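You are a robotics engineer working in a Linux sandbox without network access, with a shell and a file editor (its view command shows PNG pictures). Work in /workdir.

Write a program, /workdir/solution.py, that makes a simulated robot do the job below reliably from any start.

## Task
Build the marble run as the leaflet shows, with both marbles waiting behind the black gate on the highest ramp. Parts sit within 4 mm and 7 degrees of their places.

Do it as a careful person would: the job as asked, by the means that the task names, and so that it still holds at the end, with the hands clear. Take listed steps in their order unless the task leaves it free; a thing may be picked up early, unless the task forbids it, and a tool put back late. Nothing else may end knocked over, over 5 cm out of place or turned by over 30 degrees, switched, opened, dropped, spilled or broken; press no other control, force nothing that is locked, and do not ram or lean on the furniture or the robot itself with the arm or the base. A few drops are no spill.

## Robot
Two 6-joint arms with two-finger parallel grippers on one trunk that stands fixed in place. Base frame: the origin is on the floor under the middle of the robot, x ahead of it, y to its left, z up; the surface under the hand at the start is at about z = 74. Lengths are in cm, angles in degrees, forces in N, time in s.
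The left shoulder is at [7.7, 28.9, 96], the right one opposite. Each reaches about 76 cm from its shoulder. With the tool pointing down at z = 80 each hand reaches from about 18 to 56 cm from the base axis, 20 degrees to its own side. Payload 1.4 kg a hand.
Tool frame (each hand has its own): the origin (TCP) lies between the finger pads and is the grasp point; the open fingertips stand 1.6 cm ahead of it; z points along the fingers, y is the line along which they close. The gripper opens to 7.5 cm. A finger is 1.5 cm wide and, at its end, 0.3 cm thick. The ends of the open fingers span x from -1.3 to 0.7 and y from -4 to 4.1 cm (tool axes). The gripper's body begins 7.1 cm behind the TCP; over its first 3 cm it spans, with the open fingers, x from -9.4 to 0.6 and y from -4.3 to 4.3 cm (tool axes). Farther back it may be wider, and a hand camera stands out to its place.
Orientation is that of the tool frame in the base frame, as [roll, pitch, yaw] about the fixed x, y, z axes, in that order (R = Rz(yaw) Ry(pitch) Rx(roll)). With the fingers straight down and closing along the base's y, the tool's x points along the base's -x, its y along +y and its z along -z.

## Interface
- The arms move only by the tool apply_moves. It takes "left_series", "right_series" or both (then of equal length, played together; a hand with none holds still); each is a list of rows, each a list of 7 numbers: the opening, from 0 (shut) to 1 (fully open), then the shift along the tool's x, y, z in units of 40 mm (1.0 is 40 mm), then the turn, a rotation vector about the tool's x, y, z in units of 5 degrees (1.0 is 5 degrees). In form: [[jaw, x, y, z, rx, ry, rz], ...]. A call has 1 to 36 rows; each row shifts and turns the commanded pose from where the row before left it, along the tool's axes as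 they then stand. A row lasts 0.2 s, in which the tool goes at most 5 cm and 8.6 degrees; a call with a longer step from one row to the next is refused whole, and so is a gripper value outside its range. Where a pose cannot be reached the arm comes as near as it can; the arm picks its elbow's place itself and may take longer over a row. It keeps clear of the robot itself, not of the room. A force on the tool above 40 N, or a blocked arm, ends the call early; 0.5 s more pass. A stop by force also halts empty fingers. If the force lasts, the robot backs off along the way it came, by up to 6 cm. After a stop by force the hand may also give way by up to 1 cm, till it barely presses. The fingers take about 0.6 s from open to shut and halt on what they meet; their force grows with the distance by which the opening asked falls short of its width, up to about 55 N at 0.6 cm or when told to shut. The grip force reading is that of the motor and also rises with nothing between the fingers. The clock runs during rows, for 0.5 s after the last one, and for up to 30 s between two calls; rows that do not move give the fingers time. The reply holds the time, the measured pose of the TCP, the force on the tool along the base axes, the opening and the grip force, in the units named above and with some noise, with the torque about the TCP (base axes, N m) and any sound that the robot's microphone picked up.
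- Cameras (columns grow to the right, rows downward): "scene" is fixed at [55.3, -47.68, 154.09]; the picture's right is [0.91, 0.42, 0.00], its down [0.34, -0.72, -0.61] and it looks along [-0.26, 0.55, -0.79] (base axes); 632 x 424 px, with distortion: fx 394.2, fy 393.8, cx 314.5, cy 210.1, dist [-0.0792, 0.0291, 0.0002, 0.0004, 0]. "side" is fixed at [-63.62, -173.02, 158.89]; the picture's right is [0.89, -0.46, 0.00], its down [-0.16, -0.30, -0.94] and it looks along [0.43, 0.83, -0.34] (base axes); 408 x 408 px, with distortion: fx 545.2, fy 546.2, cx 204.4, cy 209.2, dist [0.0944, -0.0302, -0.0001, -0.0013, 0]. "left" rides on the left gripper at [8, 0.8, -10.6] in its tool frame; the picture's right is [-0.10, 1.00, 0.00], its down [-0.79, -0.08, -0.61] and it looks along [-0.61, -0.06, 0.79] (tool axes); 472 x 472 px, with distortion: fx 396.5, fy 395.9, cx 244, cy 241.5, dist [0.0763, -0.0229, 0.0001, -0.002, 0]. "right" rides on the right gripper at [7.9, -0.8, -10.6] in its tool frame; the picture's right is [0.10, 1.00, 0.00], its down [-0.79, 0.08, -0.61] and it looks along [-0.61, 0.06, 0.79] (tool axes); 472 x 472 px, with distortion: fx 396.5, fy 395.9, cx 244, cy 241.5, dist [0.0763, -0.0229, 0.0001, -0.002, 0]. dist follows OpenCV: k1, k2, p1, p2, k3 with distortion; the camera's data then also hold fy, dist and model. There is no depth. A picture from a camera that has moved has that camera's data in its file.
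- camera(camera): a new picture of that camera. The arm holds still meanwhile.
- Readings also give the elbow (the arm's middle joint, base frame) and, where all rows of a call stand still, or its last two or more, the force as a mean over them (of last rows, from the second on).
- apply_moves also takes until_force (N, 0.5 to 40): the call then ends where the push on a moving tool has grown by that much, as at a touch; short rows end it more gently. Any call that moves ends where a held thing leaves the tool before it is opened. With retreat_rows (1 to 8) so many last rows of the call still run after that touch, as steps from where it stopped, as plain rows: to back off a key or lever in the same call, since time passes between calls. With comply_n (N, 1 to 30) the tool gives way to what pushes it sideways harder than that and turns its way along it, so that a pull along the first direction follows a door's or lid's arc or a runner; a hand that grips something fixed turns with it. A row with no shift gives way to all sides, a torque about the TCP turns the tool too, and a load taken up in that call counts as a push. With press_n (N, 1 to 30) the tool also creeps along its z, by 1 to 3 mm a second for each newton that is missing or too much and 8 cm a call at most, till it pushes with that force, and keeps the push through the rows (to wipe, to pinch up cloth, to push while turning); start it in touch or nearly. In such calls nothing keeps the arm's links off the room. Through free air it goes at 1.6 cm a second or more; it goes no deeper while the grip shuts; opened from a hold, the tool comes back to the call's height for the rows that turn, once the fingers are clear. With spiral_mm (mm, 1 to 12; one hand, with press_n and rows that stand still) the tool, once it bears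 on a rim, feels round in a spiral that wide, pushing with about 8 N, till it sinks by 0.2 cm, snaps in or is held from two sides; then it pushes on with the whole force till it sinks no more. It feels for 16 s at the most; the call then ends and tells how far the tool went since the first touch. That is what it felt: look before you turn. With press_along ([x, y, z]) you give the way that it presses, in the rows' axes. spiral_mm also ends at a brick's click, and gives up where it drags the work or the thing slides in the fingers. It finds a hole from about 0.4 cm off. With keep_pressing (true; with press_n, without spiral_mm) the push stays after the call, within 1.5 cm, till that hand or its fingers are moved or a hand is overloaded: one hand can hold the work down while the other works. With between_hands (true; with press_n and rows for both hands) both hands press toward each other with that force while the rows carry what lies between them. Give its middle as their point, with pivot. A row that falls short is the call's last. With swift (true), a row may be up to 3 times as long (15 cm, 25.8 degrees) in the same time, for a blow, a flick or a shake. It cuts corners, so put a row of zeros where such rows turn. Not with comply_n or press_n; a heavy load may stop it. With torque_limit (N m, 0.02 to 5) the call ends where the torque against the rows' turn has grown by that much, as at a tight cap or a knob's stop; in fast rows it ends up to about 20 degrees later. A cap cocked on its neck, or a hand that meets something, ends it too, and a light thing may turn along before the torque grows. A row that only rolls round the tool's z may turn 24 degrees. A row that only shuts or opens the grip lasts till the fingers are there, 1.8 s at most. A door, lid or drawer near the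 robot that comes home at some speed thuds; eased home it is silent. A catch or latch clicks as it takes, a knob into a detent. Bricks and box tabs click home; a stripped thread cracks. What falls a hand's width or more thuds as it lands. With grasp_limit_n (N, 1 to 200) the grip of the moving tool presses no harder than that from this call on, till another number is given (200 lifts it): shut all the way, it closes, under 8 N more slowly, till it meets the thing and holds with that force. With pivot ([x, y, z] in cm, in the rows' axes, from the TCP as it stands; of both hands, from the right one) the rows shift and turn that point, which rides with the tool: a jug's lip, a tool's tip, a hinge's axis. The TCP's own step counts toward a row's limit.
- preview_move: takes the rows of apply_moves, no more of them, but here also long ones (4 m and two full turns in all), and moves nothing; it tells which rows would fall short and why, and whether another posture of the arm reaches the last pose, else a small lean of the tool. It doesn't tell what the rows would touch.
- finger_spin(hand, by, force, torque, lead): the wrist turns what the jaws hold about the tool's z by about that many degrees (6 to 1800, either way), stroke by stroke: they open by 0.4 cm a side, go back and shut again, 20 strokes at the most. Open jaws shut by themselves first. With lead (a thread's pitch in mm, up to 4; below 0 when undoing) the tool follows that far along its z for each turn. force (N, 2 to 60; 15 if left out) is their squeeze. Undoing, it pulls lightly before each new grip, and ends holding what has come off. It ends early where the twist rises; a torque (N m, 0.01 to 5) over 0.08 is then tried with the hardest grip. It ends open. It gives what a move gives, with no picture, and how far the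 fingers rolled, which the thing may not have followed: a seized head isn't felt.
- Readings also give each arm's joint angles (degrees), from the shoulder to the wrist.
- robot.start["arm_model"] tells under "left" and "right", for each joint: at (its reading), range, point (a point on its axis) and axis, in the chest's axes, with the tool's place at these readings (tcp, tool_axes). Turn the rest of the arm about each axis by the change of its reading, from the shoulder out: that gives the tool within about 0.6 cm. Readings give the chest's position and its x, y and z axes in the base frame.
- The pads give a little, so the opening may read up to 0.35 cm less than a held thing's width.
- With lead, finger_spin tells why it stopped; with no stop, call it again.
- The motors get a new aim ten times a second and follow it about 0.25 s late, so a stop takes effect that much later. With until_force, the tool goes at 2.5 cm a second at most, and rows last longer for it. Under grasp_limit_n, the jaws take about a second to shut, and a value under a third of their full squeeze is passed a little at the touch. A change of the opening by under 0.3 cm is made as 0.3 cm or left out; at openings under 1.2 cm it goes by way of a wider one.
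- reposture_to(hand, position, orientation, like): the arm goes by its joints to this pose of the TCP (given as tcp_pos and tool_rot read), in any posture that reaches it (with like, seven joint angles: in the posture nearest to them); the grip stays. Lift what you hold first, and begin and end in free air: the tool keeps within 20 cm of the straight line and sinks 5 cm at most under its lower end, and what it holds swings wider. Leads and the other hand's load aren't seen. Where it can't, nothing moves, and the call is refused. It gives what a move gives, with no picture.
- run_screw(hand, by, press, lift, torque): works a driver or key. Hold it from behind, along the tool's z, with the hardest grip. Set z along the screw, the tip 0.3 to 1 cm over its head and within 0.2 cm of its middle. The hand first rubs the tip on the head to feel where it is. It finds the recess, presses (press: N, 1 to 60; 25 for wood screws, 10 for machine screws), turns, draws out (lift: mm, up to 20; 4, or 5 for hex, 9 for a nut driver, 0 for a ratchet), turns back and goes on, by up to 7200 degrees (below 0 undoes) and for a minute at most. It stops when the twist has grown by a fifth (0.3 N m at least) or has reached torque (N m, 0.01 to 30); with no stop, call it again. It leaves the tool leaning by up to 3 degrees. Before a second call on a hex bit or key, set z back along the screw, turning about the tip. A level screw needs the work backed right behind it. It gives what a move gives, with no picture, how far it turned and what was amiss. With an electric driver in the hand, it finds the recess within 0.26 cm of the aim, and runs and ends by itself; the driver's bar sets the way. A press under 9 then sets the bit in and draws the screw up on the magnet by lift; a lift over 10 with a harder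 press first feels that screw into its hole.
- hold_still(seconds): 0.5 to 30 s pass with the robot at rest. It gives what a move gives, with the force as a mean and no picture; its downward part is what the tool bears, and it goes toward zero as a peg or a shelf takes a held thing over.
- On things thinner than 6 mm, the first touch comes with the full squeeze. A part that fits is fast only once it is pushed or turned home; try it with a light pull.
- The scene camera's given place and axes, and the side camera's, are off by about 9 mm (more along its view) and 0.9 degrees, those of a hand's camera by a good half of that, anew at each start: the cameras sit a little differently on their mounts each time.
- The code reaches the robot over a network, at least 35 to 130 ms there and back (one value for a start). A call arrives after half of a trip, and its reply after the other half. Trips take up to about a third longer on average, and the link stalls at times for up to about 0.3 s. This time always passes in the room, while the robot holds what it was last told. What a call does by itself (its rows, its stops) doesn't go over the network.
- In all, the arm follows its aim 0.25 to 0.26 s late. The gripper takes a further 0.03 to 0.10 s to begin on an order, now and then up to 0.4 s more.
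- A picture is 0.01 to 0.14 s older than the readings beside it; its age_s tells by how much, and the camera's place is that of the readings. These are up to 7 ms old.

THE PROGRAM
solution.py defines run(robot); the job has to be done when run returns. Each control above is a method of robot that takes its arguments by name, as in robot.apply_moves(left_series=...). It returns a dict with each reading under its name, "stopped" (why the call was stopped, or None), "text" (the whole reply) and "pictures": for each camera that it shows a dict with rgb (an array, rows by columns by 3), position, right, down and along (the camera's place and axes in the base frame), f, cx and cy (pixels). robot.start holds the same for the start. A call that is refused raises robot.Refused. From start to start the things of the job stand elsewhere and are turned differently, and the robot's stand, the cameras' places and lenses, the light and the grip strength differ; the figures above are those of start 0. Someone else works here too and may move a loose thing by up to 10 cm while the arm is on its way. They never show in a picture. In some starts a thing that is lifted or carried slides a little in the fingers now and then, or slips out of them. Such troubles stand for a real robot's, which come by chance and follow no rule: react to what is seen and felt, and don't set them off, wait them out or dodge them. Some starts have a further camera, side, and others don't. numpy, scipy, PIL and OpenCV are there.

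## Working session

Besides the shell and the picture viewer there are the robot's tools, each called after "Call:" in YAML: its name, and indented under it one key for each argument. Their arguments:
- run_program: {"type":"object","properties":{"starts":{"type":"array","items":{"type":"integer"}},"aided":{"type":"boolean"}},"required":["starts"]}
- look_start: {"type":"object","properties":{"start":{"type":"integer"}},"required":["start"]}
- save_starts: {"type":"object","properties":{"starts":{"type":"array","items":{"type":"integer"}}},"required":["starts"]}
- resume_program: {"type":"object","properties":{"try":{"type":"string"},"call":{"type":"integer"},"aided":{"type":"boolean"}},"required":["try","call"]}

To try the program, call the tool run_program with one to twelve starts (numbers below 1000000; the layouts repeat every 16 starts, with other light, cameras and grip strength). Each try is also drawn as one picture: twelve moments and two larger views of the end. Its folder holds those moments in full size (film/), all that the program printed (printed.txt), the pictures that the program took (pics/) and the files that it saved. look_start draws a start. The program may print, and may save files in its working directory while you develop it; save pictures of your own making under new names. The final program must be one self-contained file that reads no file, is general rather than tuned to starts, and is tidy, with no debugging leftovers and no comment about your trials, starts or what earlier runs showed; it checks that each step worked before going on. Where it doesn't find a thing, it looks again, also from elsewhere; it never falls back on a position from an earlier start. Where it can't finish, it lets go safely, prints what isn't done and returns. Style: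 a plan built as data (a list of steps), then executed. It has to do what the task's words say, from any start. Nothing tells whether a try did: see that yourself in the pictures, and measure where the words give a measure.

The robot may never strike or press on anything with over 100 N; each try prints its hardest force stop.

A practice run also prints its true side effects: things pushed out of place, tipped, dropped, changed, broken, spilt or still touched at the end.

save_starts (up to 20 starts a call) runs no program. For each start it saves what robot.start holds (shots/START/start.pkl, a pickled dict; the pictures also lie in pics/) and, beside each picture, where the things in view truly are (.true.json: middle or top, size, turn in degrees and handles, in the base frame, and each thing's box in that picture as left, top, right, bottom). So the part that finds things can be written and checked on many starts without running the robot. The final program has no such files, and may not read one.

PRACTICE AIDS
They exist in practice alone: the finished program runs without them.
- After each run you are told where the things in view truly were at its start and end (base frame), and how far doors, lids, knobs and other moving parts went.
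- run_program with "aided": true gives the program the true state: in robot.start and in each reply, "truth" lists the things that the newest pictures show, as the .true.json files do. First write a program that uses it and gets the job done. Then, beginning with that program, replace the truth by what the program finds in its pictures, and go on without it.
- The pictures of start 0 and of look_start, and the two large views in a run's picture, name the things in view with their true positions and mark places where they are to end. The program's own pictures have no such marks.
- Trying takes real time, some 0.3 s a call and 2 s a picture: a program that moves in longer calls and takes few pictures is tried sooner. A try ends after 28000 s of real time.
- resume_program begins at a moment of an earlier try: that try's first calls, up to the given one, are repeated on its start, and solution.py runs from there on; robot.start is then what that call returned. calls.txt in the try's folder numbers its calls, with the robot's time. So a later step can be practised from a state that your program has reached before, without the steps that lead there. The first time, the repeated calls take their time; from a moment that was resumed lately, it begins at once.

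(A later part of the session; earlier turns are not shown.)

```bash
cd /workdir && sed -n 300,325p src/h_job.py; cat src/g_plan.py
```

```text
        world, ground = self.world, self.world.under(thing)
        if ground is self.built['base']:
            self.sight_build(picture)
        elif ground:
            world.register(picture, ground)
            if world.at_home(picture, thing):
                return
        if not any(world.confirm(picture, thing, reach) for reach in (max(0.4, thing.doubt), 1.6)):
            world.forget(thing)
            world.discover(picture, [thing.name])
            if ground:
                ground.doubt = 1.5
            raise Trouble(f'the {thing.name} is not where it was')

    def verdict(self, picture, step):
        """How a picture shows a built part: 'right', 'askew' with its pose, 'gone' or 'hidden'."""
        thing = self.built[step.label]
        if not self.sight_build(picture, step.on):
            return 'hidden', None
        fit, wider = (self.world.refit(picture, self.seated(thing, step, times)) for times in (1, 8))
        if wider.match > max(fit.match + 0.08, GOOD_MATCH[thing.name]):
            fit = wider
        if fit.count < 20 or fit.share < 0.2:
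            return 'hidden', None
        if fit.match < EXPECTED * GOOD_MATCH[thing.name]:
            return 'gone' if fit.share > 0.45 else 'hidden', None
# ---------------------------------------------------------------- planning

LOOK_BACK = 7.0             # how far before a grasp the hand stops to look
LIFT = 4.5                  # how far a part is first moved from where it stood
MEETING = ((22, -12, 99), (38, 12, 113))        # where one hand may pass a part to the other
HAND_OVER = 3.0             # what that costs, against grasps that are awkward or tight
# turn: which symmetry of the part is meant; away: the way by which the open hand comes and goes.
Hold = collections.namedtuple('Hold', 'arm grasp turn cost away', defaults=[backed])
Site = collections.namedtuple('Site', 'pose rise watch')        # watch: the point to keep in sight
PARKS = [np.array([*angles, 75, 90, 0.0]) for angles in (
    (-42, -38, 87), (-30, -35, 85), (5, -35, 85), (-15, -10, 65), (5, -10, 65))]


class Planner:
    """Chooses postures and paths that keep clear of everything known."""

    def __init__(self, world):
        self.world = world
        self.random = np.random.default_rng(0)
        self.failed = collections.Counter()
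        self.slack = 0.0            # how much of the usual room round a grasp is done without

    def way(self, arm, goal, caution=1.0):
        """Legs of a joint path to a posture, each with its pace; None if there is none."""
        load = [dot for thing in self.world.carried(arm) for dot in apply(thing.local, thing.kind.dots)]
        margin, opening = caution * (3.0 if arm.calibrated else 5.0), arm.width if load else arm.opening

        def clear(qs):
            return self.world.clearance(arm, qs, opening, (), load, self.world.other(arm).q)

        ends = np.array([arm.q, goal])
        at_ends, places = clear(ends), arm.tool(ends)[:, :3, 3]

        def leg(a, b):
            path = np.linspace(a, b, int(arm.lengths(np.linspace(a, b, 6)).sum() / 1.5) + 2)
            tcp = arm.tool(path)[:, :3, 3]
            if arm.chain.room(path).min() < min(2, arm.chain.room(ends).min() - 0.1):
                return None
            away = np.linalg.norm(tcp[:, None] - places, axis=2)
            need = np.minimum(at_ends, 0.7 * caution * at_ends) - 0.2 + 0.15 * caution * away
            need = np.minimum(need.min(axis=1), margin)
            if (clear(path[::4]) < need[::4]).any():
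                return None
            gaps = clear(path)
            pace = np.clip(0.6 * ndimage.minimum_filter1d(gaps, 5), 0.9, 3.6)
            return (path, pace[1:]) if (gaps >= need).all() else None

        legs = {}
        for vias in itertools.islice(self.detours(arm, *ends), 120):
            stops = [tuple(q) for q in (arm.q, *vias, goal)]
            for pair in zip(stops, stops[1:]):
                if pair not in legs:
                    legs[pair] = leg(*pair)
                if legs[pair] is None:
                    break
            else:
                return [legs[pair] for pair in zip(stops, stops[1:])]
        return None

    def detours(self, arm, start, goal):
        """Lists of postures to pass through, the plainest first."""
        def higher(q):
            tool = arm.tool(q)
            straight, room = arm.joints_for(np.array([raised(tool, 6), backed(tool, 6), raised(tool, 13)]))
            return [*straight[room > 3], *(q - np.eye(6)[1] * lift for lift in (12, 25, 40))]

        yield []
        firsts, lasts = higher(start), higher(goal)
        for via in lasts + firsts + PARKS:
            yield [via]
        yield from sorted(itertools.product(firsts, lasts), key=lambda two: np.abs(two[0] - start).sum()
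                          + np.abs(two[1] - goal).sum())
        yield from itertools.product(firsts[:1], PARKS, lasts[:1])
        while True:
            first, last = (vias[self.random.integers(len(vias))] for vias in (firsts, lasts))
            middle = (first + last) / 2 + self.random.normal(size=6) * (20, 15, 15, 15, 20, 25)
            yield [first, middle - np.eye(6)[1] * 10, last][self.random.integers(2):]

    def viewpoints(self, arm, point, distances, margin, slopes=(15, 30, 45)):
        """Postures from which the hand's camera looks down at a point, the steepest first."""
        eyes = []
        for slope, distance, side, roll in itertools.product(
                slopes, distances, range(0, 360, 30), range(-60, 61, 30)):
            axes = turn(EZ * side) @ turn(EY * (180 - slope)) @ turn(EZ * (roll + 90))
            eyes.append(pose(point - distance * axes[:, 2], axes @ turn(-13 * EX)))
        qs, room = arm.joints_for(np.array(eyes) @ inverse(arm.mount))
        qs = qs[(room > 5) & (np.abs(qs[:, 4] - 90) < 45)]
        return qs[self.world.clearance(arm, qs, 7.5) > margin] if len(qs) else qs

    def side_views(self, arm, thing, foot, ray):
        """Postures, the best first, from which an arm sees across a ray what the other one holds."""
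        world, other = self.world, thing.carrier
        qs = self.viewpoints(arm, foot, (20, 26, 32), 3.0, (15, 30, 45, 60, 72))
        if not len(qs):
            return qs
        eyes = (arm.tool(qs) @ arm.mount)[:, :3, 3]
        along = np.abs(unit(foot - eyes) @ ray)
        hidden = sum(world.screened(eyes, point, [thing], [other]) for point in (foot, thing.centre)) / 2
        costs = along ** 2 + 1.5 * hidden + np.linalg.norm(foot - eyes, axis=1) / 60 + (eyes - foot)[:, 2] / 100
        usable = (along < 0.8) & (hidden < 0.7) & (world.clearance(arm, qs, 7.5, partner=other.q) > 4)
        return qs[usable][np.argsort(costs[usable])]

    def park(self, arm, eye):
        """The resting posture that hides the least of the table from the scene camera."""
        table = np.array(list(itertools.product(range(20, 66, 5), range(-45, 46, 5), [TABLE + 3])))
        rays = unit(table - eye)

        def hidden(q):
            tool = arm.tool(q)
            to = np.r_[arm.balls(q), apply(tool, [(-3, 0, -8), (-1, 0, -2)])] - eye
            return (((to ** 2).sum(axis=1) - (rays @ to.T) ** 2) < 6 ** 2).any(axis=1).sum()

        return min(PARKS, key=lambda q: hidden(q) + 0.1 * q[0])

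    @staticmethod
    def awkward(arm, qs, room):
        """A cost for postures near a limit, with a bent wrist, or with the camera looking level."""
        tools = arm.tool(qs)
        tilt = np.degrees(np.arccos(np.clip(-tools[..., 2, 2], -1, 1)))
        gaze = (tools @ arm.mount)[..., 2, 2]
        return (np.maximum(9 - room, 0) / 5 + np.abs(qs[..., 4] - 90) / 150 + np.abs(qs[..., 5]) / 500
                + tilt / 100 + 2 * np.maximum(gaze + 0.6, 0))

    def holds(self, arm, thing, grasps, site):
        """The best way, for each grasp, in which an arm can take a part from a site or leave it there."""
        best, (place, rise, watch) = {}, site
        jaws = {(grasp.width, grasp.opening) for grasp in grasps}
        for away, (width, opening) in itertools.product((withdrawn, raised, eased), jaws):
            pairs = [(i, same) for i, grasp in enumerate(grasps) for same in thing.kind.same
                     if grasp.opening == opening and i not in best]
            if not pairs:
                continue
            tools = place @ np.array([same @ grasps[i].tool for i, same in pairs])
            qs, room = arm.joints_for(np.stack([tools, away(tools, 3), away(tools, LOOK_BACK),
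                                                raised(tools, rise / 2), raised(tools, rise)], axis=1))
            room = room.min(axis=1)
            able = np.flatnonzero((room > 2.5) & ((tools[:, 2, 2] < -0.7) | (away is withdrawn)))
            if len(able):
                able = able[self.world.clearance(arm, qs[able, 0], opening, [thing]) > 0.2 - self.slack]
            if not len(able):
                continue
            gaps = self.world.clearance(arm, qs[able].reshape(-1, 6), opening, [thing])
            gaps = (gaps.reshape(-1, 5) - (0, 0.1, 0.3, 0.1, 0.2)).min(axis=1)
            for narrow in (width, (width + opening) / 2):
                gaps = np.minimum(gaps, self.world.clearance(arm, qs[able, 0], narrow, [thing]))
            costs = self.awkward(arm, qs[able, 0], room[able]) + 2 * np.maximum(1.2 - gaps, 0)
            costs += 1.5 * self.world.screened((tools[able] @ arm.mount)[:, :3, 3], watch, [thing])
            costs += [self.failed[self.key(arm, tool)] for tool in tools[able]]
            for cost, gap_left, k in sorted(zip(costs, gaps, able)):
                i, same = pairs[k]
                if (gap_left > 0.2 - self.slack and i not in best
                        and (not self.world.daring or arm.allowed(qs[k, 2::-1], opening))):
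                    best[i] = Hold(arm, grasps[i], same, cost, away)
        return best

    def opening(self, arm, grasp, thing, path):
        """The widest opening that leaves the fingers as much room outside as toward the part."""
        def room(opening):
            return self.world.clearance(arm, path, opening, [thing], (), self.world.other(arm).q).min()

        least = room(grasp.opening) - 0.05
        for opening in np.minimum(grasp.opening + np.array([2.0, 1.4, 0.8, 0.4]), 7.5):
            if room(opening) > min(least, (opening - grasp.width) / 2 - 0.2):
                return opening
        return grasp.opening

    def resting_site(self, thing):
        """A free place between the fixtures where a held part can be laid down, with the hold."""
        world, arm, kind = self.world, thing.carrier, thing.kind
        grasp, (base,) = arm.grasp._replace(tool=inverse(thing.local)), world.named('base')
        spots = itertools.product(base.centre[0] + np.arange(-3, 13, 5), range(-40, 41, 5))
        for spot in sorted(spots, key=lambda spot: np.linalg.norm(spot - thing.centre[:2])):
            for rest, yaw in itertools.product(kind.rests, range(0, 360, 45)):
                place = flat(*spot, world.ground(np.r_[spot, 0])[1] + 0.3, yaw) @ rest
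                level = {world.ground(corner) for corner in apply(place, kind.box.corners)}
                dots = apply(raised(place, 1.5), kind.dots)[None]
                if (len(level) == 1 and (base, DECK) not in level
                        and world.distances(dots, np.zeros(1), [thing]) > 1.2):
                    hold = self.holds(arm, thing, [grasp], Site(place, LIFT, place[:3, 3])).get(0)
                    if hold:
                        return place @ hold.turn, hold.away
        raise Trouble(f'no place to lay the {thing.name} down')

    @staticmethod
    def key(arm, tool):
        """Grasps that come from about the same side count as one when they fail."""
        return arm.name, *np.rint(tool[:3, :2].ravel() * 1.5), *np.rint(tool[:3, 3] / 8)

    @functools.lru_cache(None)
    def offers(self, arm):
        """Postures in which an arm can hold a part out to the other, and to which it then backs off."""
        tools = np.tile(np.eye(4), (12000, 1, 1))
        tools[:, :3, :3] = Rotation.random(len(tools), self.random).as_matrix()
        tools[:, :3, 3] = self.random.uniform(*MEETING, (len(tools), 3))
        qs, room = arm.joints_for(np.stack([tools, backed(tools, LOOK_BACK)], axis=1))
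        return qs[(room.min(axis=1) > 6) & (tools[:, 2, 2] < 0.2)][:600]

    @staticmethod
    def backdrop(arm, tools):
        """A cost for tool poses whose camera sees what is held against anything but the table."""
        eyes = (tools @ arm.mount)[:, :3, 3]
        rays = unit(tools[:, :3, 3] - eyes)
        spots = eyes + rays * (eyes[:, 2:] - TABLE) / np.maximum(-rays[:, 2:], 0.05)
        return ramp_up(np.abs(spots[:, :2] - (47, 0)) - (17, 32), 0, 12).max(axis=1)

    def hand_overs(self, giver, grasp, thing, wanted):
        """Those of the wanted grasps by which the other hand can take over: index, hold, postures."""
        taker, kind = self.world.other(giver), thing.kind
        offers, dark = self.offers(giver), 4 if thing.name == 'gate' else 0.5
        tools, body = giver.tool(offers[:, 0]), hand_shape(grasp.opening, False)
        strain = self.awkward(giver, offers[:, 0], giver.chain.room(offers[:, 0]))
        strain += dark * self.backdrop(giver, tools)
        for i, same in itertools.product(wanted, kind.same[::len(kind.same) // 40 + 1]):
            second = kind.grasps[i]
            across = inverse(grasp.tool) @ same @ second.tool
            dots, radii = hand_dots(second.opening)
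            dots = apply(np.array([across, backed(across, 3), pose((0, 0, 3)) @ across]), dots)
            gap_left = np.inf
            for solid in body.solids[::-1]:
                gap_left = min(gap_left, (solid.distance(dots) - radii).min())
                if gap_left < 0.4:
                    break
            else:
                takes = tools @ across
                qs, room = taker.joints_for(np.stack([takes, backed(takes, LOOK_BACK)], axis=1))
                room = room.min(axis=1)
                costs = strain + self.awkward(taker, qs[:, 0], room) + 2 * dark * self.backdrop(taker, takes)
                order = [k for k in np.argsort(costs + 99 * (room < 7))[:12] if room[k] > 7]
                costs[order] += [4 * self.failed[self.key(taker, takes[k])] for k in order]
                order.sort(key=lambda k: costs[k])
                if order:
                    eye = (backed(across, 4) @ taker.mount)[:3, 3]
                    beyond = eye + 2 * (apply(inverse(grasp.tool), kind.dots) - eye)
                    cost = (costs[order[0]] / 4 + HAND_OVER + max(1.5 - gap_left, 0)
                            + dark * body.hides(eye, beyond).mean())
                    yield i, Hold(taker, second, same, cost), list(zip(offers[order], qs[order]))

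    def meeting(self, first, hold, thing, postures):
        """The first of the giver's postures at which both arms keep clear of all else."""
        clearance, load = self.world.clearance, apply(inverse(first.grasp.tool), thing.kind.dots)
        for (offer, retreat), reaches in postures:
            apart = np.linalg.norm(hold.arm.balls(reaches)[:, :, None] - first.arm.balls(offer), axis=3)
            if ((apart - BALL_RADII - BALL_RADII[:, None]).min() > 2
                    and clearance(first.arm, offer[None], first.grasp.opening, [thing], load) > 3
                    and clearance(first.arm, retreat[None], 7.5, [thing]) > 1.5
                    and clearance(hold.arm, reaches, hold.grasp.opening, [thing]).min() > 3
                    and clearance(hold.arm, reaches[1:], hold.grasp.opening, [thing], partner=offer) > 1):
                return offer
        return None

    def choose(self, things, seat):
        """The first of some parts that can be brought to a seat, and how; with less room if need be."""
        for (self.slack, self.world.daring), thing in itertools.product(((0, 0), (0.4, 0), (0.4, 1.3)), things):
            actions = self.route(thing, seat)
            if actions:
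                return thing, actions
        return None, None

    def route(self, thing, seat):
        """The cheapest actions that bring a part to its seat: (verb, hold, the giver's posture)."""
        queue, count = [], itertools.count()
        usable = [grasp for grasp in thing.kind.grasps if self.slack or grasp.cost < TRICKY]
        ends = {arm: self.holds(arm, thing, usable, seat) for arm in self.world.arms}
        least = {arm: min((end.cost + end.grasp.cost for end in found.values()), default=np.inf)
                 for arm, found in ends.items()}

        def push(estimate, *entry):
            if estimate < np.inf:
                heapq.heappush(queue, (estimate, next(count), *entry))

        def reached(cost, hold, end, actions):
            if end:
                push(cost + end.cost + end.grasp.cost, 'done', cost, end, [*actions, ('put', end, None)], None)
            push(cost + HAND_OVER + 0.5 + least[self.world.other(hold.arm)], 'once', cost, hold, actions, None)
            if len(actions) < 2:
                push(cost + 2 * HAND_OVER + 3 + least[hold.arm], 'twice', cost, hold, actions, None)

        if thing.carrier in self.world.arms:
            arm = thing.carrier
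            grasp = arm.grasp._replace(tool=inverse(thing.local))
            reached(0, Hold(arm, grasp, None, 0), self.holds(arm, thing, [grasp], seat).get(0), [])
        else:
            site = Site(thing.pose, thing.kind.lift, thing.centre)
            for arm in self.world.arms:
                for i, hold in self.holds(arm, thing, usable, site).items():
                    reached(hold.cost + 0.5 * hold.grasp.cost, hold, ends[arm].get(i), [('take', hold, None)])
        effort, passed = 0, set()
        while queue and effort < 30000:
            _, _, verb, cost, hold, actions, extra = heapq.heappop(queue)
            other = self.world.other(hold.arm)
            if verb == 'done':
                return actions
            if verb == 'pass':
                first, i, postures = extra
                offer = None if (hold.arm, i) in passed else self.meeting(first, hold, thing, postures)
                if offer is not None:
                    passed.add((hold.arm, i))
                    reached(cost, hold, ends[hold.arm].get(i), [*actions, ('pass', hold, offer)])
            else:
                wanted = ends[other] if verb == 'once' else range(len(usable))
                effort += len(wanted)
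                for i, second, postures in self.hand_overs(hold.arm, hold.grasp, thing, wanted):
                    end = ends[other].get(i)
                    rest = end.cost + end.grasp.cost if end else HAND_OVER + least[hold.arm]
                    push(cost + second.cost + rest, 'pass', cost + second.cost, second, actions, (hold, i, postures))
        return None
```

```bash
cd /workdir && cat src/c_parts.py
```

```text
# ---------------------------------------------------------------- the parts (cm)

TABLE, BOARD, DECK = 74.0, 74.9, 76.6       # tops of the table, the parts boards and the base
POSTS = {'blue': 5.8, 'green': 9.4, 'yellow': 13.0, 'red': 16.6}
SOCKETS = {'blue': flat(6, -1, 0, 90), 'green': flat(-1, -6, 0, 0),     # x: the way its ramp runs
           'yellow': flat(-6, 1, 0, -90), 'red': flat(1, 6, 0, 180)}
RING = (6.0, 6.6)
PEGS = [(0.6, y) for y in (-8.8, -2.4, 4.0, 10.4)]
HOLDERS = {'blue': (3.5, 5), 'green': (-4, 5), 'yellow': (3.5, 11), 'red': (-4, 11)}
LEANS = list(itertools.product((0, -9, 9), repeat=2))      # how a post can stand in its holder
HOMES = {'ramp': ('ramp board', [flat(*peg, 0.3, yaw) for peg in PEGS for yaw in (0, 180)]),
         'gate': ('post board', [flat(4.5, -2.5, 0)]),
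         **{colour + ' post': ('post board', [swung(flat(*holder, POSTS[colour] / 2), (0, 0, 0, *lean, 0),
                                                    (*holder, 0.7)) for lean in LEANS])
            for colour, holder in HOLDERS.items()}}
SOCKET_DEPTH, COLLAR_DEPTH, SLOT, MARBLE = 2.0, 2.1, 2.84, 1.25
FALL = math.tan(math.radians(8))
TROUGH = np.array([[1, 0, 0, 0], [0, 1, 0, 0], [-FALL, 0, 1, 2.43], [0, 0, 0, 1]])

PAD = (0, 0, 0.6)                           # the middle of the grip, in the tool's frame
CAMERA = (8, 0, -10.6)
Grasp = collections.namedtuple('Grasp', 'tool width opening cost')
TRICKY = 3.0                                # the cost of grasps that are a last resort


def finger_rings(opening, side):
    """A finger's sections from its end back to the palm, in the tool's frame."""
    sections = [(1.55, -0.55, 0.27), (-1.2, -3.0, 0.75), (-4.0, -5.5, 1.9), (-6.6, -9.4, 2.5)]
    return np.array([[(x, side * (opening / 2 + y), z)
                      for x, y in ((0.58, 0), (0.58, thick), (back, 0.3), (back, 0))]
                     for z, back, thick in sections])


@functools.lru_cache(None)
def gripper(opening):
    """The hand's body at an opening, and dots all over it."""
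    body = Shape()
    body.solids = [block((-9.4, 0.6), (-4.5, 4.5), (-10.1, -6.6)),
                   block((-8.6, -0.2), (-4.2, 4.2), (-14, -10.1)),
                   block((-0.2, 8), (-1.2, 1.2), (-12.6, -11.2)),
                   block((6.8, 9.4), (-2, 2), (-12.2, -9.4))]
    dots = []
    for solid in body.solids:
        sides = zip(solid.corners.min(0), solid.corners.max(0))
        grid = np.array(list(itertools.product(*(np.linspace(a, b, math.ceil((b - a) / 2.2) + 1)
                                                 for a, b in sides))))
        dots += list(grid[solid.distance(grid) > -0.01])
    for side in (-1, 1):
        rings = finger_rings(opening, side)
        for low, high, rows in zip(rings, rings[1:], (5, 3, 3)):
            body.solids.append(Solid(np.r_[low, high]))
            for inner, outer, outer_back, inner_back in np.linspace(low, high, rows + 1):
                count = math.ceil((inner[0] - inner_back[0]) / 1.5) + 1
                dots += [*np.linspace(inner, inner_back, count), *np.linspace(outer, outer_back, count)]
    return body, np.unique(np.round(dots, 3), axis=0)


def hand_dots(opening):
    """Dots all over the hand, and a margin for each that grows away from the fingertips."""
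    dots = gripper(round(opening, 1))[1]
    return dots, 0.7 * ramp_up(-dots[:, 2], 1, 8)


def hand_shape(opening, own):
    """What of a hand can hide things from a camera: from its own, the palm and fingers alone."""
    shape, solids = Shape(), gripper(round(opening, 1))[0].solids
    shape.solids = solids[:1] + solids[4:] if own else solids
    return shape


def finger_edges(opening):
    """The outline of the two fingers as their own hand's camera sees it."""
    edges = Shape(step=0.2)
    outer = np.array([(0.57, 0.27, 1.3), (0.585, 0.74, -1.2), (0.595, 1.9, -4.0)])
    outer[0, 1] = 0.305
    inner = np.array([(-0.64, 0, 1.4), (-1.775, 0, 0.14), (-5.5, 0.25, -4.0)])
    end = np.array([(0.57, 0.03, 1.51), (0.57, 0.24, 1.51)])
    for side in (-1, 1):
        for line, out in ((outer, side * EY), (inner, -side * EY), (end, EZ)):
            line = (line + (0, opening / 2, 0)) * (1, side, 1)
            for a, b in zip(line, line[1:]):
                for point in edges.along(a, b):
                    edges.add_samples([point, unit(b - a), out, out], Shape.OUTER, '')
    return edges


def grasps(point, across, way, leans, width, gap=1.3, depth=0.6, cost=0.0):
    """Grasps that close across a point, coming in along a way that leans about the closing line."""
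    for side, lean in itertools.product((1, -1), leans):
        y, z = side * across, turn(across * lean) @ way
        tool = pose(point, np.c_[np.cross(y, z), y, z]) @ pose((0.15, 0, -depth))
        yield Grasp(tool, width, min(width + gap, 7.5), cost + min(abs(lean), 90) / 150)


class Kind:
    """What a sort of part looks like, how it can lie and how it can be held."""

    def __init__(self, shape, solids=None, turns=(0,), flips=(), holds=(), weight_at=None, step=0.5,
                 force=45, lift=4.5):
        self.shape, self.solids, self.step = shape, solids or shape.solids, step
        self.force, self.lift = force, lift     # the grip's force; how far it is lifted straight up
        self.hider = shape
        corners = np.concatenate([solid.corners for solid in self.solids])
        self.corners, self.box = corners, block(*zip(corners.min(0), corners.max(0)))
        self.hull, self.middle, self.radius = Solid(corners), self.box.middle, self.box.radius
        edges = [np.linspace(a, b, math.ceil(np.linalg.norm(b - a) / 1.5) + 1)
                 for solid in self.solids for a, b, _, _ in solid.edges()]
        dots = np.concatenate(edges)
        self.dots = dots[np.unique(np.round(dots / 0.7), axis=0, return_index=True)[1]]
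        self.same = np.array([pose(axes=turn(EZ * yaw) @ turn(flip))
                              for flip in (0 * EX, *flips) for yaw in turns])
        self.period = 360 / len(turns)
        self.grasps = sorted(filter(self.takes, holds), key=lambda grasp: grasp.cost)
        self.rests = self.resting(self.middle if weight_at is None else np.array(weight_at))

    def distance(self, points, radii=0):
        """Distance of points, or balls, from the part; from its box where that is far enough."""
        out = self.box.distance(points)
        near = out - radii < 4
        if near.any():
            out[near] = np.min([solid.distance(points[near]) for solid in self.solids], axis=0)
        return out - radii

    def takes(self, grasp):
        """Whether the hand fits round the part, open and shut."""
        _, shut = gripper(grasp.width + 0.1)
        palm = shut[shut[:, 2] < -6]
        return (self.distance(apply(grasp.tool, shut)).min() > 0.02
                and self.distance(apply(grasp.tool, palm)).min() > 0.6)

    def resting(self, centre):
        """The poses in which the part can lie on a level surface, upright first."""
        hull, downs, rests = self.hull, [], []
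        for k in np.argsort(hull.normals[:, 2]):
            normal, offset = hull.normals[k], hull.offsets[k]
            foot = centre - (centre @ normal + offset + 0.01) * normal
            known = any((self.same[:, :3, :3] @ normal @ down > 0.97).any() for down in downs)
            if hull.distance(foot) < -0.005 and not known:
                downs.append(normal)
                axes = Rotation.align_vectors([-EZ], [normal])[0].as_matrix()
                rests.append(pose((0, 0, -offset), axes))
        return rests

    def yaws(self, rest):
        """The turns about the vertical at which the part, lying so, looks different."""
        if not len(self.shape.rows):
            return [0]
        alike = sum((rest @ same @ inverse(rest))[2, 2] > 0.99 for same in self.same)
        span = np.hypot(*(apply(rest, self.corners) - apply(rest, self.middle))[:, :2].T).max()
        count = 1 if alike > 8 else math.ceil(2 * np.pi / alike * span / self.step / 1.3)
        return np.arange(count) * 360 / alike / count

    def up(self, place):
        """The direction that would be straight up in the nearest of the part's resting poses."""
        ups = np.array([(place @ same @ inverse(rest))[:3, 2] for rest in self.rests for same in self.same])
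        return ups[ups[:, 2].argmax()] if len(self.shape.rows) else EZ

    def leans(self, place):
        return self.up(place)[2] < 0.99

    def levelled(self, place):
        """The pose set straight, if it is close to one in which the part can lie."""
        tilt = np.degrees(np.cross(self.up(place), EZ)) * (not self.leans(place))
        return swung(place, np.r_[0, 0, 0, tilt], apply(place, self.middle))


def make_base():
    shape = Shape([block((-10, 10), (-10, 10), (-2.3, 0))], 'wood', 0.5)
    shape.solids, shape.step = [block((-10, 10), (-10, 10), (-2.3, -0.08))], 0.35
    for colour, socket in SOCKETS.items():
        for half, z, up, out, tint in ((1.5, 0.1, 1, 1, colour), (1.5, 0, -1, 1, colour), (1.09, 0.1, 1, -1, '')):
            shape.add_square(half, z, up, out, Shape.FAINT, tint, socket[:2, 3])
    shape.step = 0.6
    for radius, out in ((3.3, 1), (3.0, -1)):
        shape.add_circle(radius, 0.42, 1, out, Shape.OUTER, 'white', RING)
    return Kind(shape, [block((-10, 10), (-10, 10), (TABLE - DECK, 0))], step=0.7)


def make_board(length, fittings):
    shape = Shape([block((-8, 8), (-length / 2, length / 2), (-0.9, 0))], 'wood', 0.6)
    shape.add([block((x - a, x + a), (y - b, y + b), (0, height))
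               for x, y, a, b, height in fittings], '')
    kind = Kind(shape, step=0.8)
    kind.hider = Shape()
    kind.hider.solids = shape.solids[1:]
    return kind


def make_leaflet():
    sheet = block((-21, 21), (0, 0.2), (0, 29.7), pose(axes=turn((-26.8, 0, 0))))
    return Kind(Shape([sheet], 'white', 1.2), step=1.5,
                solids=[sheet, Solid(np.r_[sheet.corners, [(-15, 19.3, 0), (15, 19.3, 0)]])])


def make_post(colour):
    half = POSTS[colour] / 2
    holds = [*grasps((0, 0, half - 1.3), EY, -EZ, range(-100, 101, 10), 2.0, gap=1.6),
             *grasps((0, 0, max(half - 4.5, 0)), EY, -EZ, range(-120, 121, 15), 2.0, gap=1.6, cost=1.0)]
    aside = np.array([np.hypot(*apply(grasp.tool, CAMERA)[:2]) for grasp in holds])
    holds = [grasp._replace(cost=grasp.cost + end_on)       # seen end-on, a post does not show its tilt
             for grasp, end_on in zip(holds, 1.9 * ramp_up(aside, 5.5, 2.5))]
    return Kind(Shape([block((-0.992, 0.992), (-0.992, 0.992), (-half, half))], colour, 0.2, 0.115),
                turns=(0, 90, 180, 270), flips=[180 * EX], holds=holds, step=0.4)


def make_ramp():
    high, low = -6.9, 5.7
    collar = np.array(list(itertools.product((-1.46, 1.46), (-1.46, 1.46), (0.0, 1.0))))
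    collar[:, 2] *= TROUGH[2, 3] - FALL * collar[:, 0]
    solids = [block((high, low), (-1.9, 1.9), (0, 0.31), TROUGH),
              block((high, low), (1.6, 1.9), (0, 1.6), TROUGH),
              block((high, low), (-1.9, -1.6), (0, 1.6), TROUGH),
              block((high, high + 4.3), (-1.9, -1.6), (0, 3.1), TROUGH),
              block((high, high + 0.3), (-1.9, 1.9), (0, 1.6), TROUGH), Solid(collar)]
    ribs = [block((SLOT + 0.25 * a, SLOT + 0.45 * a), (1.36 * b, 1.6 * b), (0.31, 1.58), TROUGH)
            for a in (-1, 1) for b in (-1, 1)]
    holds = []
    for x, cost in ((0, 0), (-1.6, 0.4), (1.6, 0.5), (-4.8, 1.2), (4.4, 1.4)):
        holds += grasps(apply(TROUGH, (x, 0, 0.8)), EY, -EZ, range(-170, 181, 10), 3.8, cost=cost)
        holds += grasps(apply(TROUGH, (x, 0, 0.4)), EY, -EZ, range(120, 241, 20), 3.8, depth=0.8, cost=cost + 0.5)
    for side in (-1, 1):
        holds += grasps((0, 0, 1.0), EX, side * EY, range(-90, 91, 15), 2.92, cost=2.0)
    for y in (-0.5, 0.5):
        holds += grasps(apply(TROUGH, (high + 0.15, y, 1.35)), EX, -EZ, range(-45, 46, 15), 0.3,
                        gap=2.0, depth=0.95, cost=TRICKY)
    holds += grasps((0, 0, 0.8), EY, EZ, range(-75, 76, 15), 2.92, cost=2.0)
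    return Kind(Shape(solids + ribs), solids, holds=holds, weight_at=(-0.8, 0, 2.9))


def make_cup():
    shape = Round(2.95, 2.8, 'orange', 0.3)
    for radius, z, up, out in ((2.95, 2.8, 1, 1), (2.65, 2.8, 1, -1), (2.95, 0, -1, 1)):
        shape.add_circle(radius, z, up, out, Shape.OUTER, 'orange')
    holds = [*grasps((0, 0, 1.7), EY, -EZ, range(-60, 61, 15), 5.9, gap=1.6),
             *grasps((0, 0, 1.1), EY, -EZ, range(120, 241, 30), 5.9, gap=1.6)]
    return Kind(shape, turns=range(0, 360, 15), holds=holds, force=18)


def make_gate():
    solids = [block((-0.2, 0.2), (-1.55, 1.55), (0, 2.3)), block((-0.2, 0.2), (-1.2, 1.2), (2.3, 3.7))]
    holds = [*grasps((0, 0, 3.35), EY, -EZ, range(-70, 71, 10), 2.4, gap=1.6, depth=1.05),
             *grasps((0, 0, 3.0), EX, -EZ, range(-70, 71, 10), 0.4, gap=1.8, cost=2.0),
             *grasps((0, 0, 0.8), EY, -EZ, range(-170, 181, 20), 3.1, depth=1.2, cost=1.0),
             *grasps((0, 0, 0.8), EX, -EZ, range(90, 271, 30), 0.4, gap=1.8, cost=1.0)]
    kind = Kind(Shape(solids, 'black', 0.15, 0.1), turns=(0, 180), holds=holds, step=0.3)
    kind.rests.sort(key=lambda rest: -abs(rest[2, 0]))      # out of its holder it lies flat
    return kind


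def make_marble():
    holds = [next(grasps((0, 0, 0), EY, -EZ, [0], 2.5, gap=1.6, depth=0.9))]
    for roll, lean in itertools.product(range(-28, 29, 7), (0, 7.5)):
        axes = turn(lean * EZ) @ turn(roll * EX)
        holds += [next(grasps((0, 0, 0), axes @ EY, axes @ -EZ, [lean], 2.5, gap=0.9, depth=1.35, cost=TRICKY))]
    shape = Round(0.98 * MARBLE, 0, 'teal', 0.15)       # its very rim mirrors the surroundings
    kind = Kind(shape, turns=range(0, 360, 15), holds=holds, step=0.4,
                flips=[lean * EY for lean in range(-60, 61, 15) if lean], force=15, lift=0)
    kind.rests = [pose((0, 0, MARBLE))]
    return kind


def make_kinds():
    holders = [(x, y, 1.5, 1.5, 1.4) for x, y in HOLDERS.values()]
    holders += [(4.5, -2.5, 0.67, 2.03, 0.9), (2.5, -9.8, 0.8, 0.8, 0.3), (-4.5, -9.8, 0.8, 0.8, 0.3)]
    pegs = [(x, y, 1.0, 1.0, 2.3) for x, y in PEGS]
    return {'base': make_base(), 'leaflet': make_leaflet(),
            'post board': make_board(28, holders), 'ramp board': make_board(27, pegs),
            'cup': make_cup(), 'ramp': make_ramp(), 'gate': make_gate(), 'marble': make_marble(),
            **{colour + ' post': make_post(colour) for colour in POSTS}}
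```

```bash
cd /workdir && cat src/e_arm.py
```

```text
# ---------------------------------------------------------------- one arm

class Trouble(Exception):
    """Something did not go as it should; the step is looked at afresh."""


SAG = np.array([0, 0.02, 0.11, 0.2, 1.1, 0])              # degrees for each N m of weight
FRICTION = np.array([[0.5, 0.44, 0.35, 0.88, 0.78, 0.82],   # degrees of aim that it swallows,
                     [0, 0.12, 0.17, 0.15, 0.2, 0]])       # and more for each N m
PULSE_GAIN = np.array([0.45, 0.9, 0.7, 0.55, 0.5, 0.5])
LEAST_STEP = np.array([0.25, 0.2, 0.25, 0.03, 0.03, 0.06])
NIMBLE = np.array([0.12, 0.12, 0.12, 0.6, 0.6, 1.5])        # how gladly a joint is used to trim
ERROR_SPREAD = np.array([[2.0] * 6,                             # joint offsets
                         [1e-3, 0.15, 0.2, 0.4, 0.8, 0.5],      # bending for each N m
                         [1.2, 1.2, 0.7, 0.5, 0.5, 0.5],        # pose of the arm's foot
                         [0.2, 0.2, 0.2, 1.0, 1.0, 1.0]]).ravel()   # pose of the hand
BALL_RADII = np.array([5.0, 5.0, 6.0, 5.0, 4.5, 4.5, 5.0, 5.0, 4.5, 4.5])


class Arm:
    """An arm with soft, sticky joints whose readings are off by errors that can be calibrated.

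    q is the joints' reading, aim what they were last told, and pose the tool's true pose.
    """

    def __init__(self, robot, name):
        start = robot.start
        self.robot, self.name = robot, name
        self.chain = Chain(start['arm_model'][name], start['chest position'])
        self.slack, self.stiction = np.ones((2, 2, 6))  # learnt factors on friction, down and up
        self.set_errors(np.zeros(len(ERROR_SPREAD)))
        self.read(start)
        self.mount = inverse(self.chain.tool(self.q)) @ Picture(start['pictures'][name]).eye
        self.opening, self.calibrated, self.grasp = self.width, False, None
        self.resync()

    def set_errors(self, errors):
        self.errors = errors
        self.offsets, self.bending, foot, hand = errors.reshape(4, 6)
        self.foot, self.hand = swung(np.eye(4), foot, self.chain.foot), nudge(hand)

    def true_angles(self, q):
        q = q + self.offsets
        return q + self.bending * self.chain.torques(q)

    def tool(self, q):
        return self.foot @ self.chain.tool(self.true_angles(q)) @ self.hand

    @property
    def pose(self):
        return self.tool(self.q)

    def joints_for(self, tool):
        """Readings at which the tool truly has these poses, and their room to the limits."""
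        angles, room = self.chain.solve(inverse(self.foot) @ tool @ inverse(self.hand))
        q = angles - self.offsets - self.bending * self.chain.torques(angles)
        return q, np.where(room > -6, self.chain.room(q), room)

    def centred(self, held):
        """A held part's pose in the hand, put straight between the pads."""
        return nudge(six_of(held @ self.grasp.tool) * (1, 0, 1, 0, 1, 0)) @ inverse(self.grasp.tool)

    def balls(self, q):
        """Centres of balls that cover the arm from the shoulder to the hand."""
        points, pins, tool = self.chain.links(self.true_angles(q))
        shoulder, elbow, wrist, pivot = np.moveaxis(points, -2, 0)
        centres = [shoulder + (elbow - shoulder) * k for k in (0.4, 0.7, 1)]
        centres += [elbow + (wrist - elbow) * k for k in (0.25, 0.5, 0.75, 1)]
        centres += [pivot, pivot - 5 * self.chain.hand * pins[..., 4, :], pivot + 5 * tool[..., :3, 2]]
        return apply(self.foot, np.stack(centres, axis=-2))

    def bodies(self):
        """The hand and the links as they hide things from a camera, each with its pose."""
        shape, balls = Shape(), np.r_[[self.chain.foot - 8 * EZ], self.balls(self.q)]
        corners = 3.8 * np.r_[np.eye(3), -np.eye(3), unit(list(itertools.product((-1, 1), repeat=3)))]
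        shape.solids = [Solid(np.r_[balls[a] + corners, balls[b] + corners])
                        for a, b in ((0, 3), (3, 7), (7, 10), (8, 9))]
        return [(hand_shape(self.width, False), self.pose), (shape, np.eye(4))]

    def calibrate(self, sights, base, doubt):
        """Fit the errors to sights of the base: (reading, its pose to the camera, covariance).

        The base may stand about doubt cm off the given pose. Returns its fitted pose and the worst misfit.
        """
        qs, seens, covers = map(np.array, zip(*sights))
        whiten = inverse(np.linalg.cholesky(covers + np.diag([0.08] * 3 + [0.13] * 3) ** 2))
        centre = pose(base[:3, 3])

        def placed(z):
            return swung(base, doubt * np.r_[z[:2], 0, 0, 0, z[2]], base[:3, 3])

        def misses(z):
            self.set_errors(z[3:] * ERROR_SPREAD)
            off = inverse(centre) @ self.tool(qs) @ self.mount @ seens @ inverse(placed(z)) @ centre
            return np.r_[(whiten @ six_of(off)[..., None]).ravel(), z]

        z = np.zeros(3 + len(ERROR_SPREAD))
        for _ in range(4):
            now = misses(z)
            slopes = np.array([misses(z + step) - now for step in 1e-3 * np.eye(len(z))]).T * 1e3
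            z = z - np.linalg.lstsq(slopes, now, rcond=None)[0]
        return placed(z), np.linalg.norm(misses(z)[:-len(z)].reshape(-1, 6), axis=1).max()

    def read(self, reply):
        """Take in a reply; the tool's place refines the coarser joint readings."""
        q = np.array(reply[self.name + '_joint angles'])[JOINTS]
        place = self.chain.tool(q)[:3, 3]
        slopes = self.chain.slopes(q, place)[:3]
        off = np.array(reply[self.name + '_tcp_pos']) - place
        self.q = q + slopes.T @ np.linalg.solve(slopes @ slopes.T + 0.1 * np.eye(3), off)
        self.width = reply[self.name + '_grip_width']

    def resync(self):
        """Make the command known again, by telling the arm to be where it is."""
        self.aim = self.q.copy()
        tool = self.chain.tool(self.q)
        try:
            self.read(self.robot.reposture_to(
                hand=self.name, position=tool[:3, 3].tolist(), like=np.insert(self.q, 2, 0).tolist(),
                orientation=Rotation.from_matrix(tool[:3, :3]).as_euler('xyz', degrees=True).tolist()))
        except self.robot.Refused:
            pass

    def rows(self, path, opening):
        """The robot's rows for a path of joint aims."""
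        tools = self.chain.tool(np.array(path))
        steps = six_of(inverse(tools[:-1]) @ tools[1:]) / (4, 4, 4, 5, 5, 5)
        return np.c_[np.full(len(steps), min(opening / 7.5, 1)), steps]

    def allowed(self, qs, opening):
        """Whether the robot, which keeps its hands off itself, would let this one come by way of qs."""
        rows = self.rows([*np.linspace(self.aim, qs[0], 5), *qs[1:]], opening)
        text = self.robot.preview_move(**{self.name + '_series': rows.tolist()})['text']
        return not re.search(rf'\b{len(rows)} \(', text.partition('fall short')[2])

    def send(self, aims, **options):
        """Play joint aims, one to a row."""
        path = [self.aim]
        for aim in np.clip(aims, self.chain.limits[0] + 0.2, self.chain.limits[1] - 0.2):
            distance, angle = gap(*self.chain.tool(np.array([path[-1], aim])))
            path += list(np.linspace(path[-1], aim, int(max(distance / 4.6, angle / 8)) + 2)[1:])
        rows = self.rows(path, self.opening)
        for some in np.array_split(rows, math.ceil(len(rows) / 36)):
            reply = self.robot.apply_moves(**{self.name + '_series': some.tolist()}, **options)
            self.read(reply)
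            if reply['stopped'] or 'out of reach' in reply['text']:
                self.resync()
                raise Trouble(f"the {self.name} arm was stopped: {reply['stopped'] or 'out of reach'}")
        self.aim = path[-1]

    def lengths(self, path):
        """How long each step of a joint path is, in cm or the like."""
        tools = self.chain.tool(path)
        steps = six_of(inverse(tools[:-1]) @ tools[1:])
        return np.max([np.linalg.norm(steps[:, :3], axis=1), np.linalg.norm(steps[:, 3:], axis=1) / 1.9,
                       np.abs(np.diff(path, axis=0)).max(axis=1) / 2], axis=0)

    def lead(self, q, way=0, factors=np.ones((2, 6))):
        """The aim that holds the joints at q, or just makes them move on up or down."""
        torques = self.chain.torques(q)
        friction = (FRICTION[0] + FRICTION[1] * np.abs(torques)) * np.where(way > 0, *factors[::-1])
        return q - SAG * torques + way * friction

    @staticmethod
    def learn(factors, way, short):
        """Correct the factors on friction by how far the joints fell short."""
        for j in np.flatnonzero(way):
            side = int(way[j] > 0)
            factors[side, j] = np.clip(factors[side, j] + np.clip(short[j], -0.2, 0.2), 0.4, 1.9)

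    def follow(self, path, pace, free=True):
        """Go along a joint path at some cm a row, each joint led by the width of its friction."""
        times = np.r_[0, np.cumsum(self.lengths(path) / pace + 1e-6)]
        ticks = np.linspace(0, times[-1], math.ceil(times[-1]) + 1)
        qs = np.array([np.interp(ticks, times, joint) for joint in path.T]).T
        qs = np.r_[qs[:1], qs[:1], qs, qs[-1:], qs[-1:]]
        qs = (qs[:-2] + 2 * qs[1:-1] + qs[2:]) / 4
        way, aims, moving = np.zeros(6), [], np.ptp(path, axis=0) > 0.12
        for before, q in zip(qs, qs[1:]):
            way = np.where(np.abs(q - before) > 0.004, np.sign(q - before), way)
            aims.append(self.lead(q, way, self.slack))
        self.send(np.where(moving, aims + aims[-1:] * 2 + [self.lead(path[-1])], self.aim))
        if free and np.abs(path[-1] - self.q).max() > 1.5:
            self.resync()
        elif free:
            way *= np.abs(path[-1] - path[0]) > 2
            self.learn(self.slack, way, 0.2 * (path[-1] - self.q) * way)

    def line(self, goal, partly=False):
        """The joint path on which the tool goes straight to a pose, or partly: as far as it can."""
        now = self.pose
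        step = six_of(inverse(now) @ goal)
        count = math.ceil(max(np.linalg.norm(step[:3]), np.linalg.norm(step[3:]) / 2)) + 2
        path, room = self.joints_for(np.array([now @ nudge(step * k) for k in np.linspace(0, 1, count)]))
        able = np.cumprod(room[1:] >= min(0.5, room[0])) > 0
        if not able[0 if partly else -1]:
            raise Trouble(f'the {self.name} arm cannot reach that far')
        return np.r_[[self.q], path[1:][able]]

    def slide(self, goal, pace=0.8, free=True):
        self.follow(self.line(goal), pace, free)

    def retreat(self, away, distance):
        """Draw the hand out of a tight place, as far as it can go."""
        self.follow(self.line(away(self.pose, distance), True), 0.65)

    def pulse(self, step):
        """Move joints by fractions of a degree, with a short push beyond their friction."""
        way, before = np.sign(step), self.q
        push = self.lead(before, way, self.stiction) + step / PULSE_GAIN
        self.send(np.where(way, [self.lead(before), push, push, self.lead(before + step)], self.aim))
        self.learn(self.stiction, way, 0.4 * (before + step - self.q) * way / PULSE_GAIN)

    def miss(self, goal, point, sinking):
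        """What is left to go for a point on the hand, and how the joints act on that.

        If the shoulder is yet to sink to the goal's height, it is what will be left then.
        """
        now = self.pose
        at = apply(now, point)
        left = np.r_[apply(goal, point) - at, turn_of(goal[:3, :3] @ now[:3, :3].T)]
        slopes = self.chain.slopes(self.true_angles(self.q), apply(inverse(self.foot), at))
        if sinking:
            across = np.eye(6) - np.outer(slopes[:, 1] / slopes[2, 1], np.eye(6)[2])
            return across @ left, across @ slopes
        return left, slopes

    def trim(self, goal, point, near, straight, sinking=False):
        """One pulse that brings a point on the hand toward a goal. True if none is needed.

        near is the miss (cm) that is put up with along each axis, straight that in degrees.
        """
        scale = np.r_[np.ones(3) * near, [straight] * 3]
        left, slopes = self.miss(goal, point, sinking)
        left, slopes = left / scale, slopes / scale[:, None]
        if np.linalg.norm(left.reshape(2, 3), axis=1).max() < 1:
            return True
        for _ in range(2):
            step = np.linalg.solve(slopes.T @ slopes + np.diag(0.12 / NIMBLE ** 2), slopes.T @ left)
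            slopes = slopes * (np.abs(step) > LEAST_STEP)
        step[np.abs(step) < LEAST_STEP] = 0
        if step.any():
            self.pulse(step / max(1, np.abs(step).max() / 1.5))
        return not step.any()

    def sink(self, point, drop):
        """Lower a point on the hand by the shoulder alone, so that no other joint jerks."""
        _, slopes = self.miss(self.pose, point, False)
        self.follow(np.array([self.q, self.q - np.eye(6)[1] * drop / slopes[2, 1]]), 0.15, free=False)

    def relax(self):
        """Stop pushing on whatever the hand has met."""
        self.send([self.lead(self.q)] * 2)

    def grip(self, opening, force=200):
        self.opening = opening
        self.send([self.aim] * 3, grasp_limit_n=force)
```

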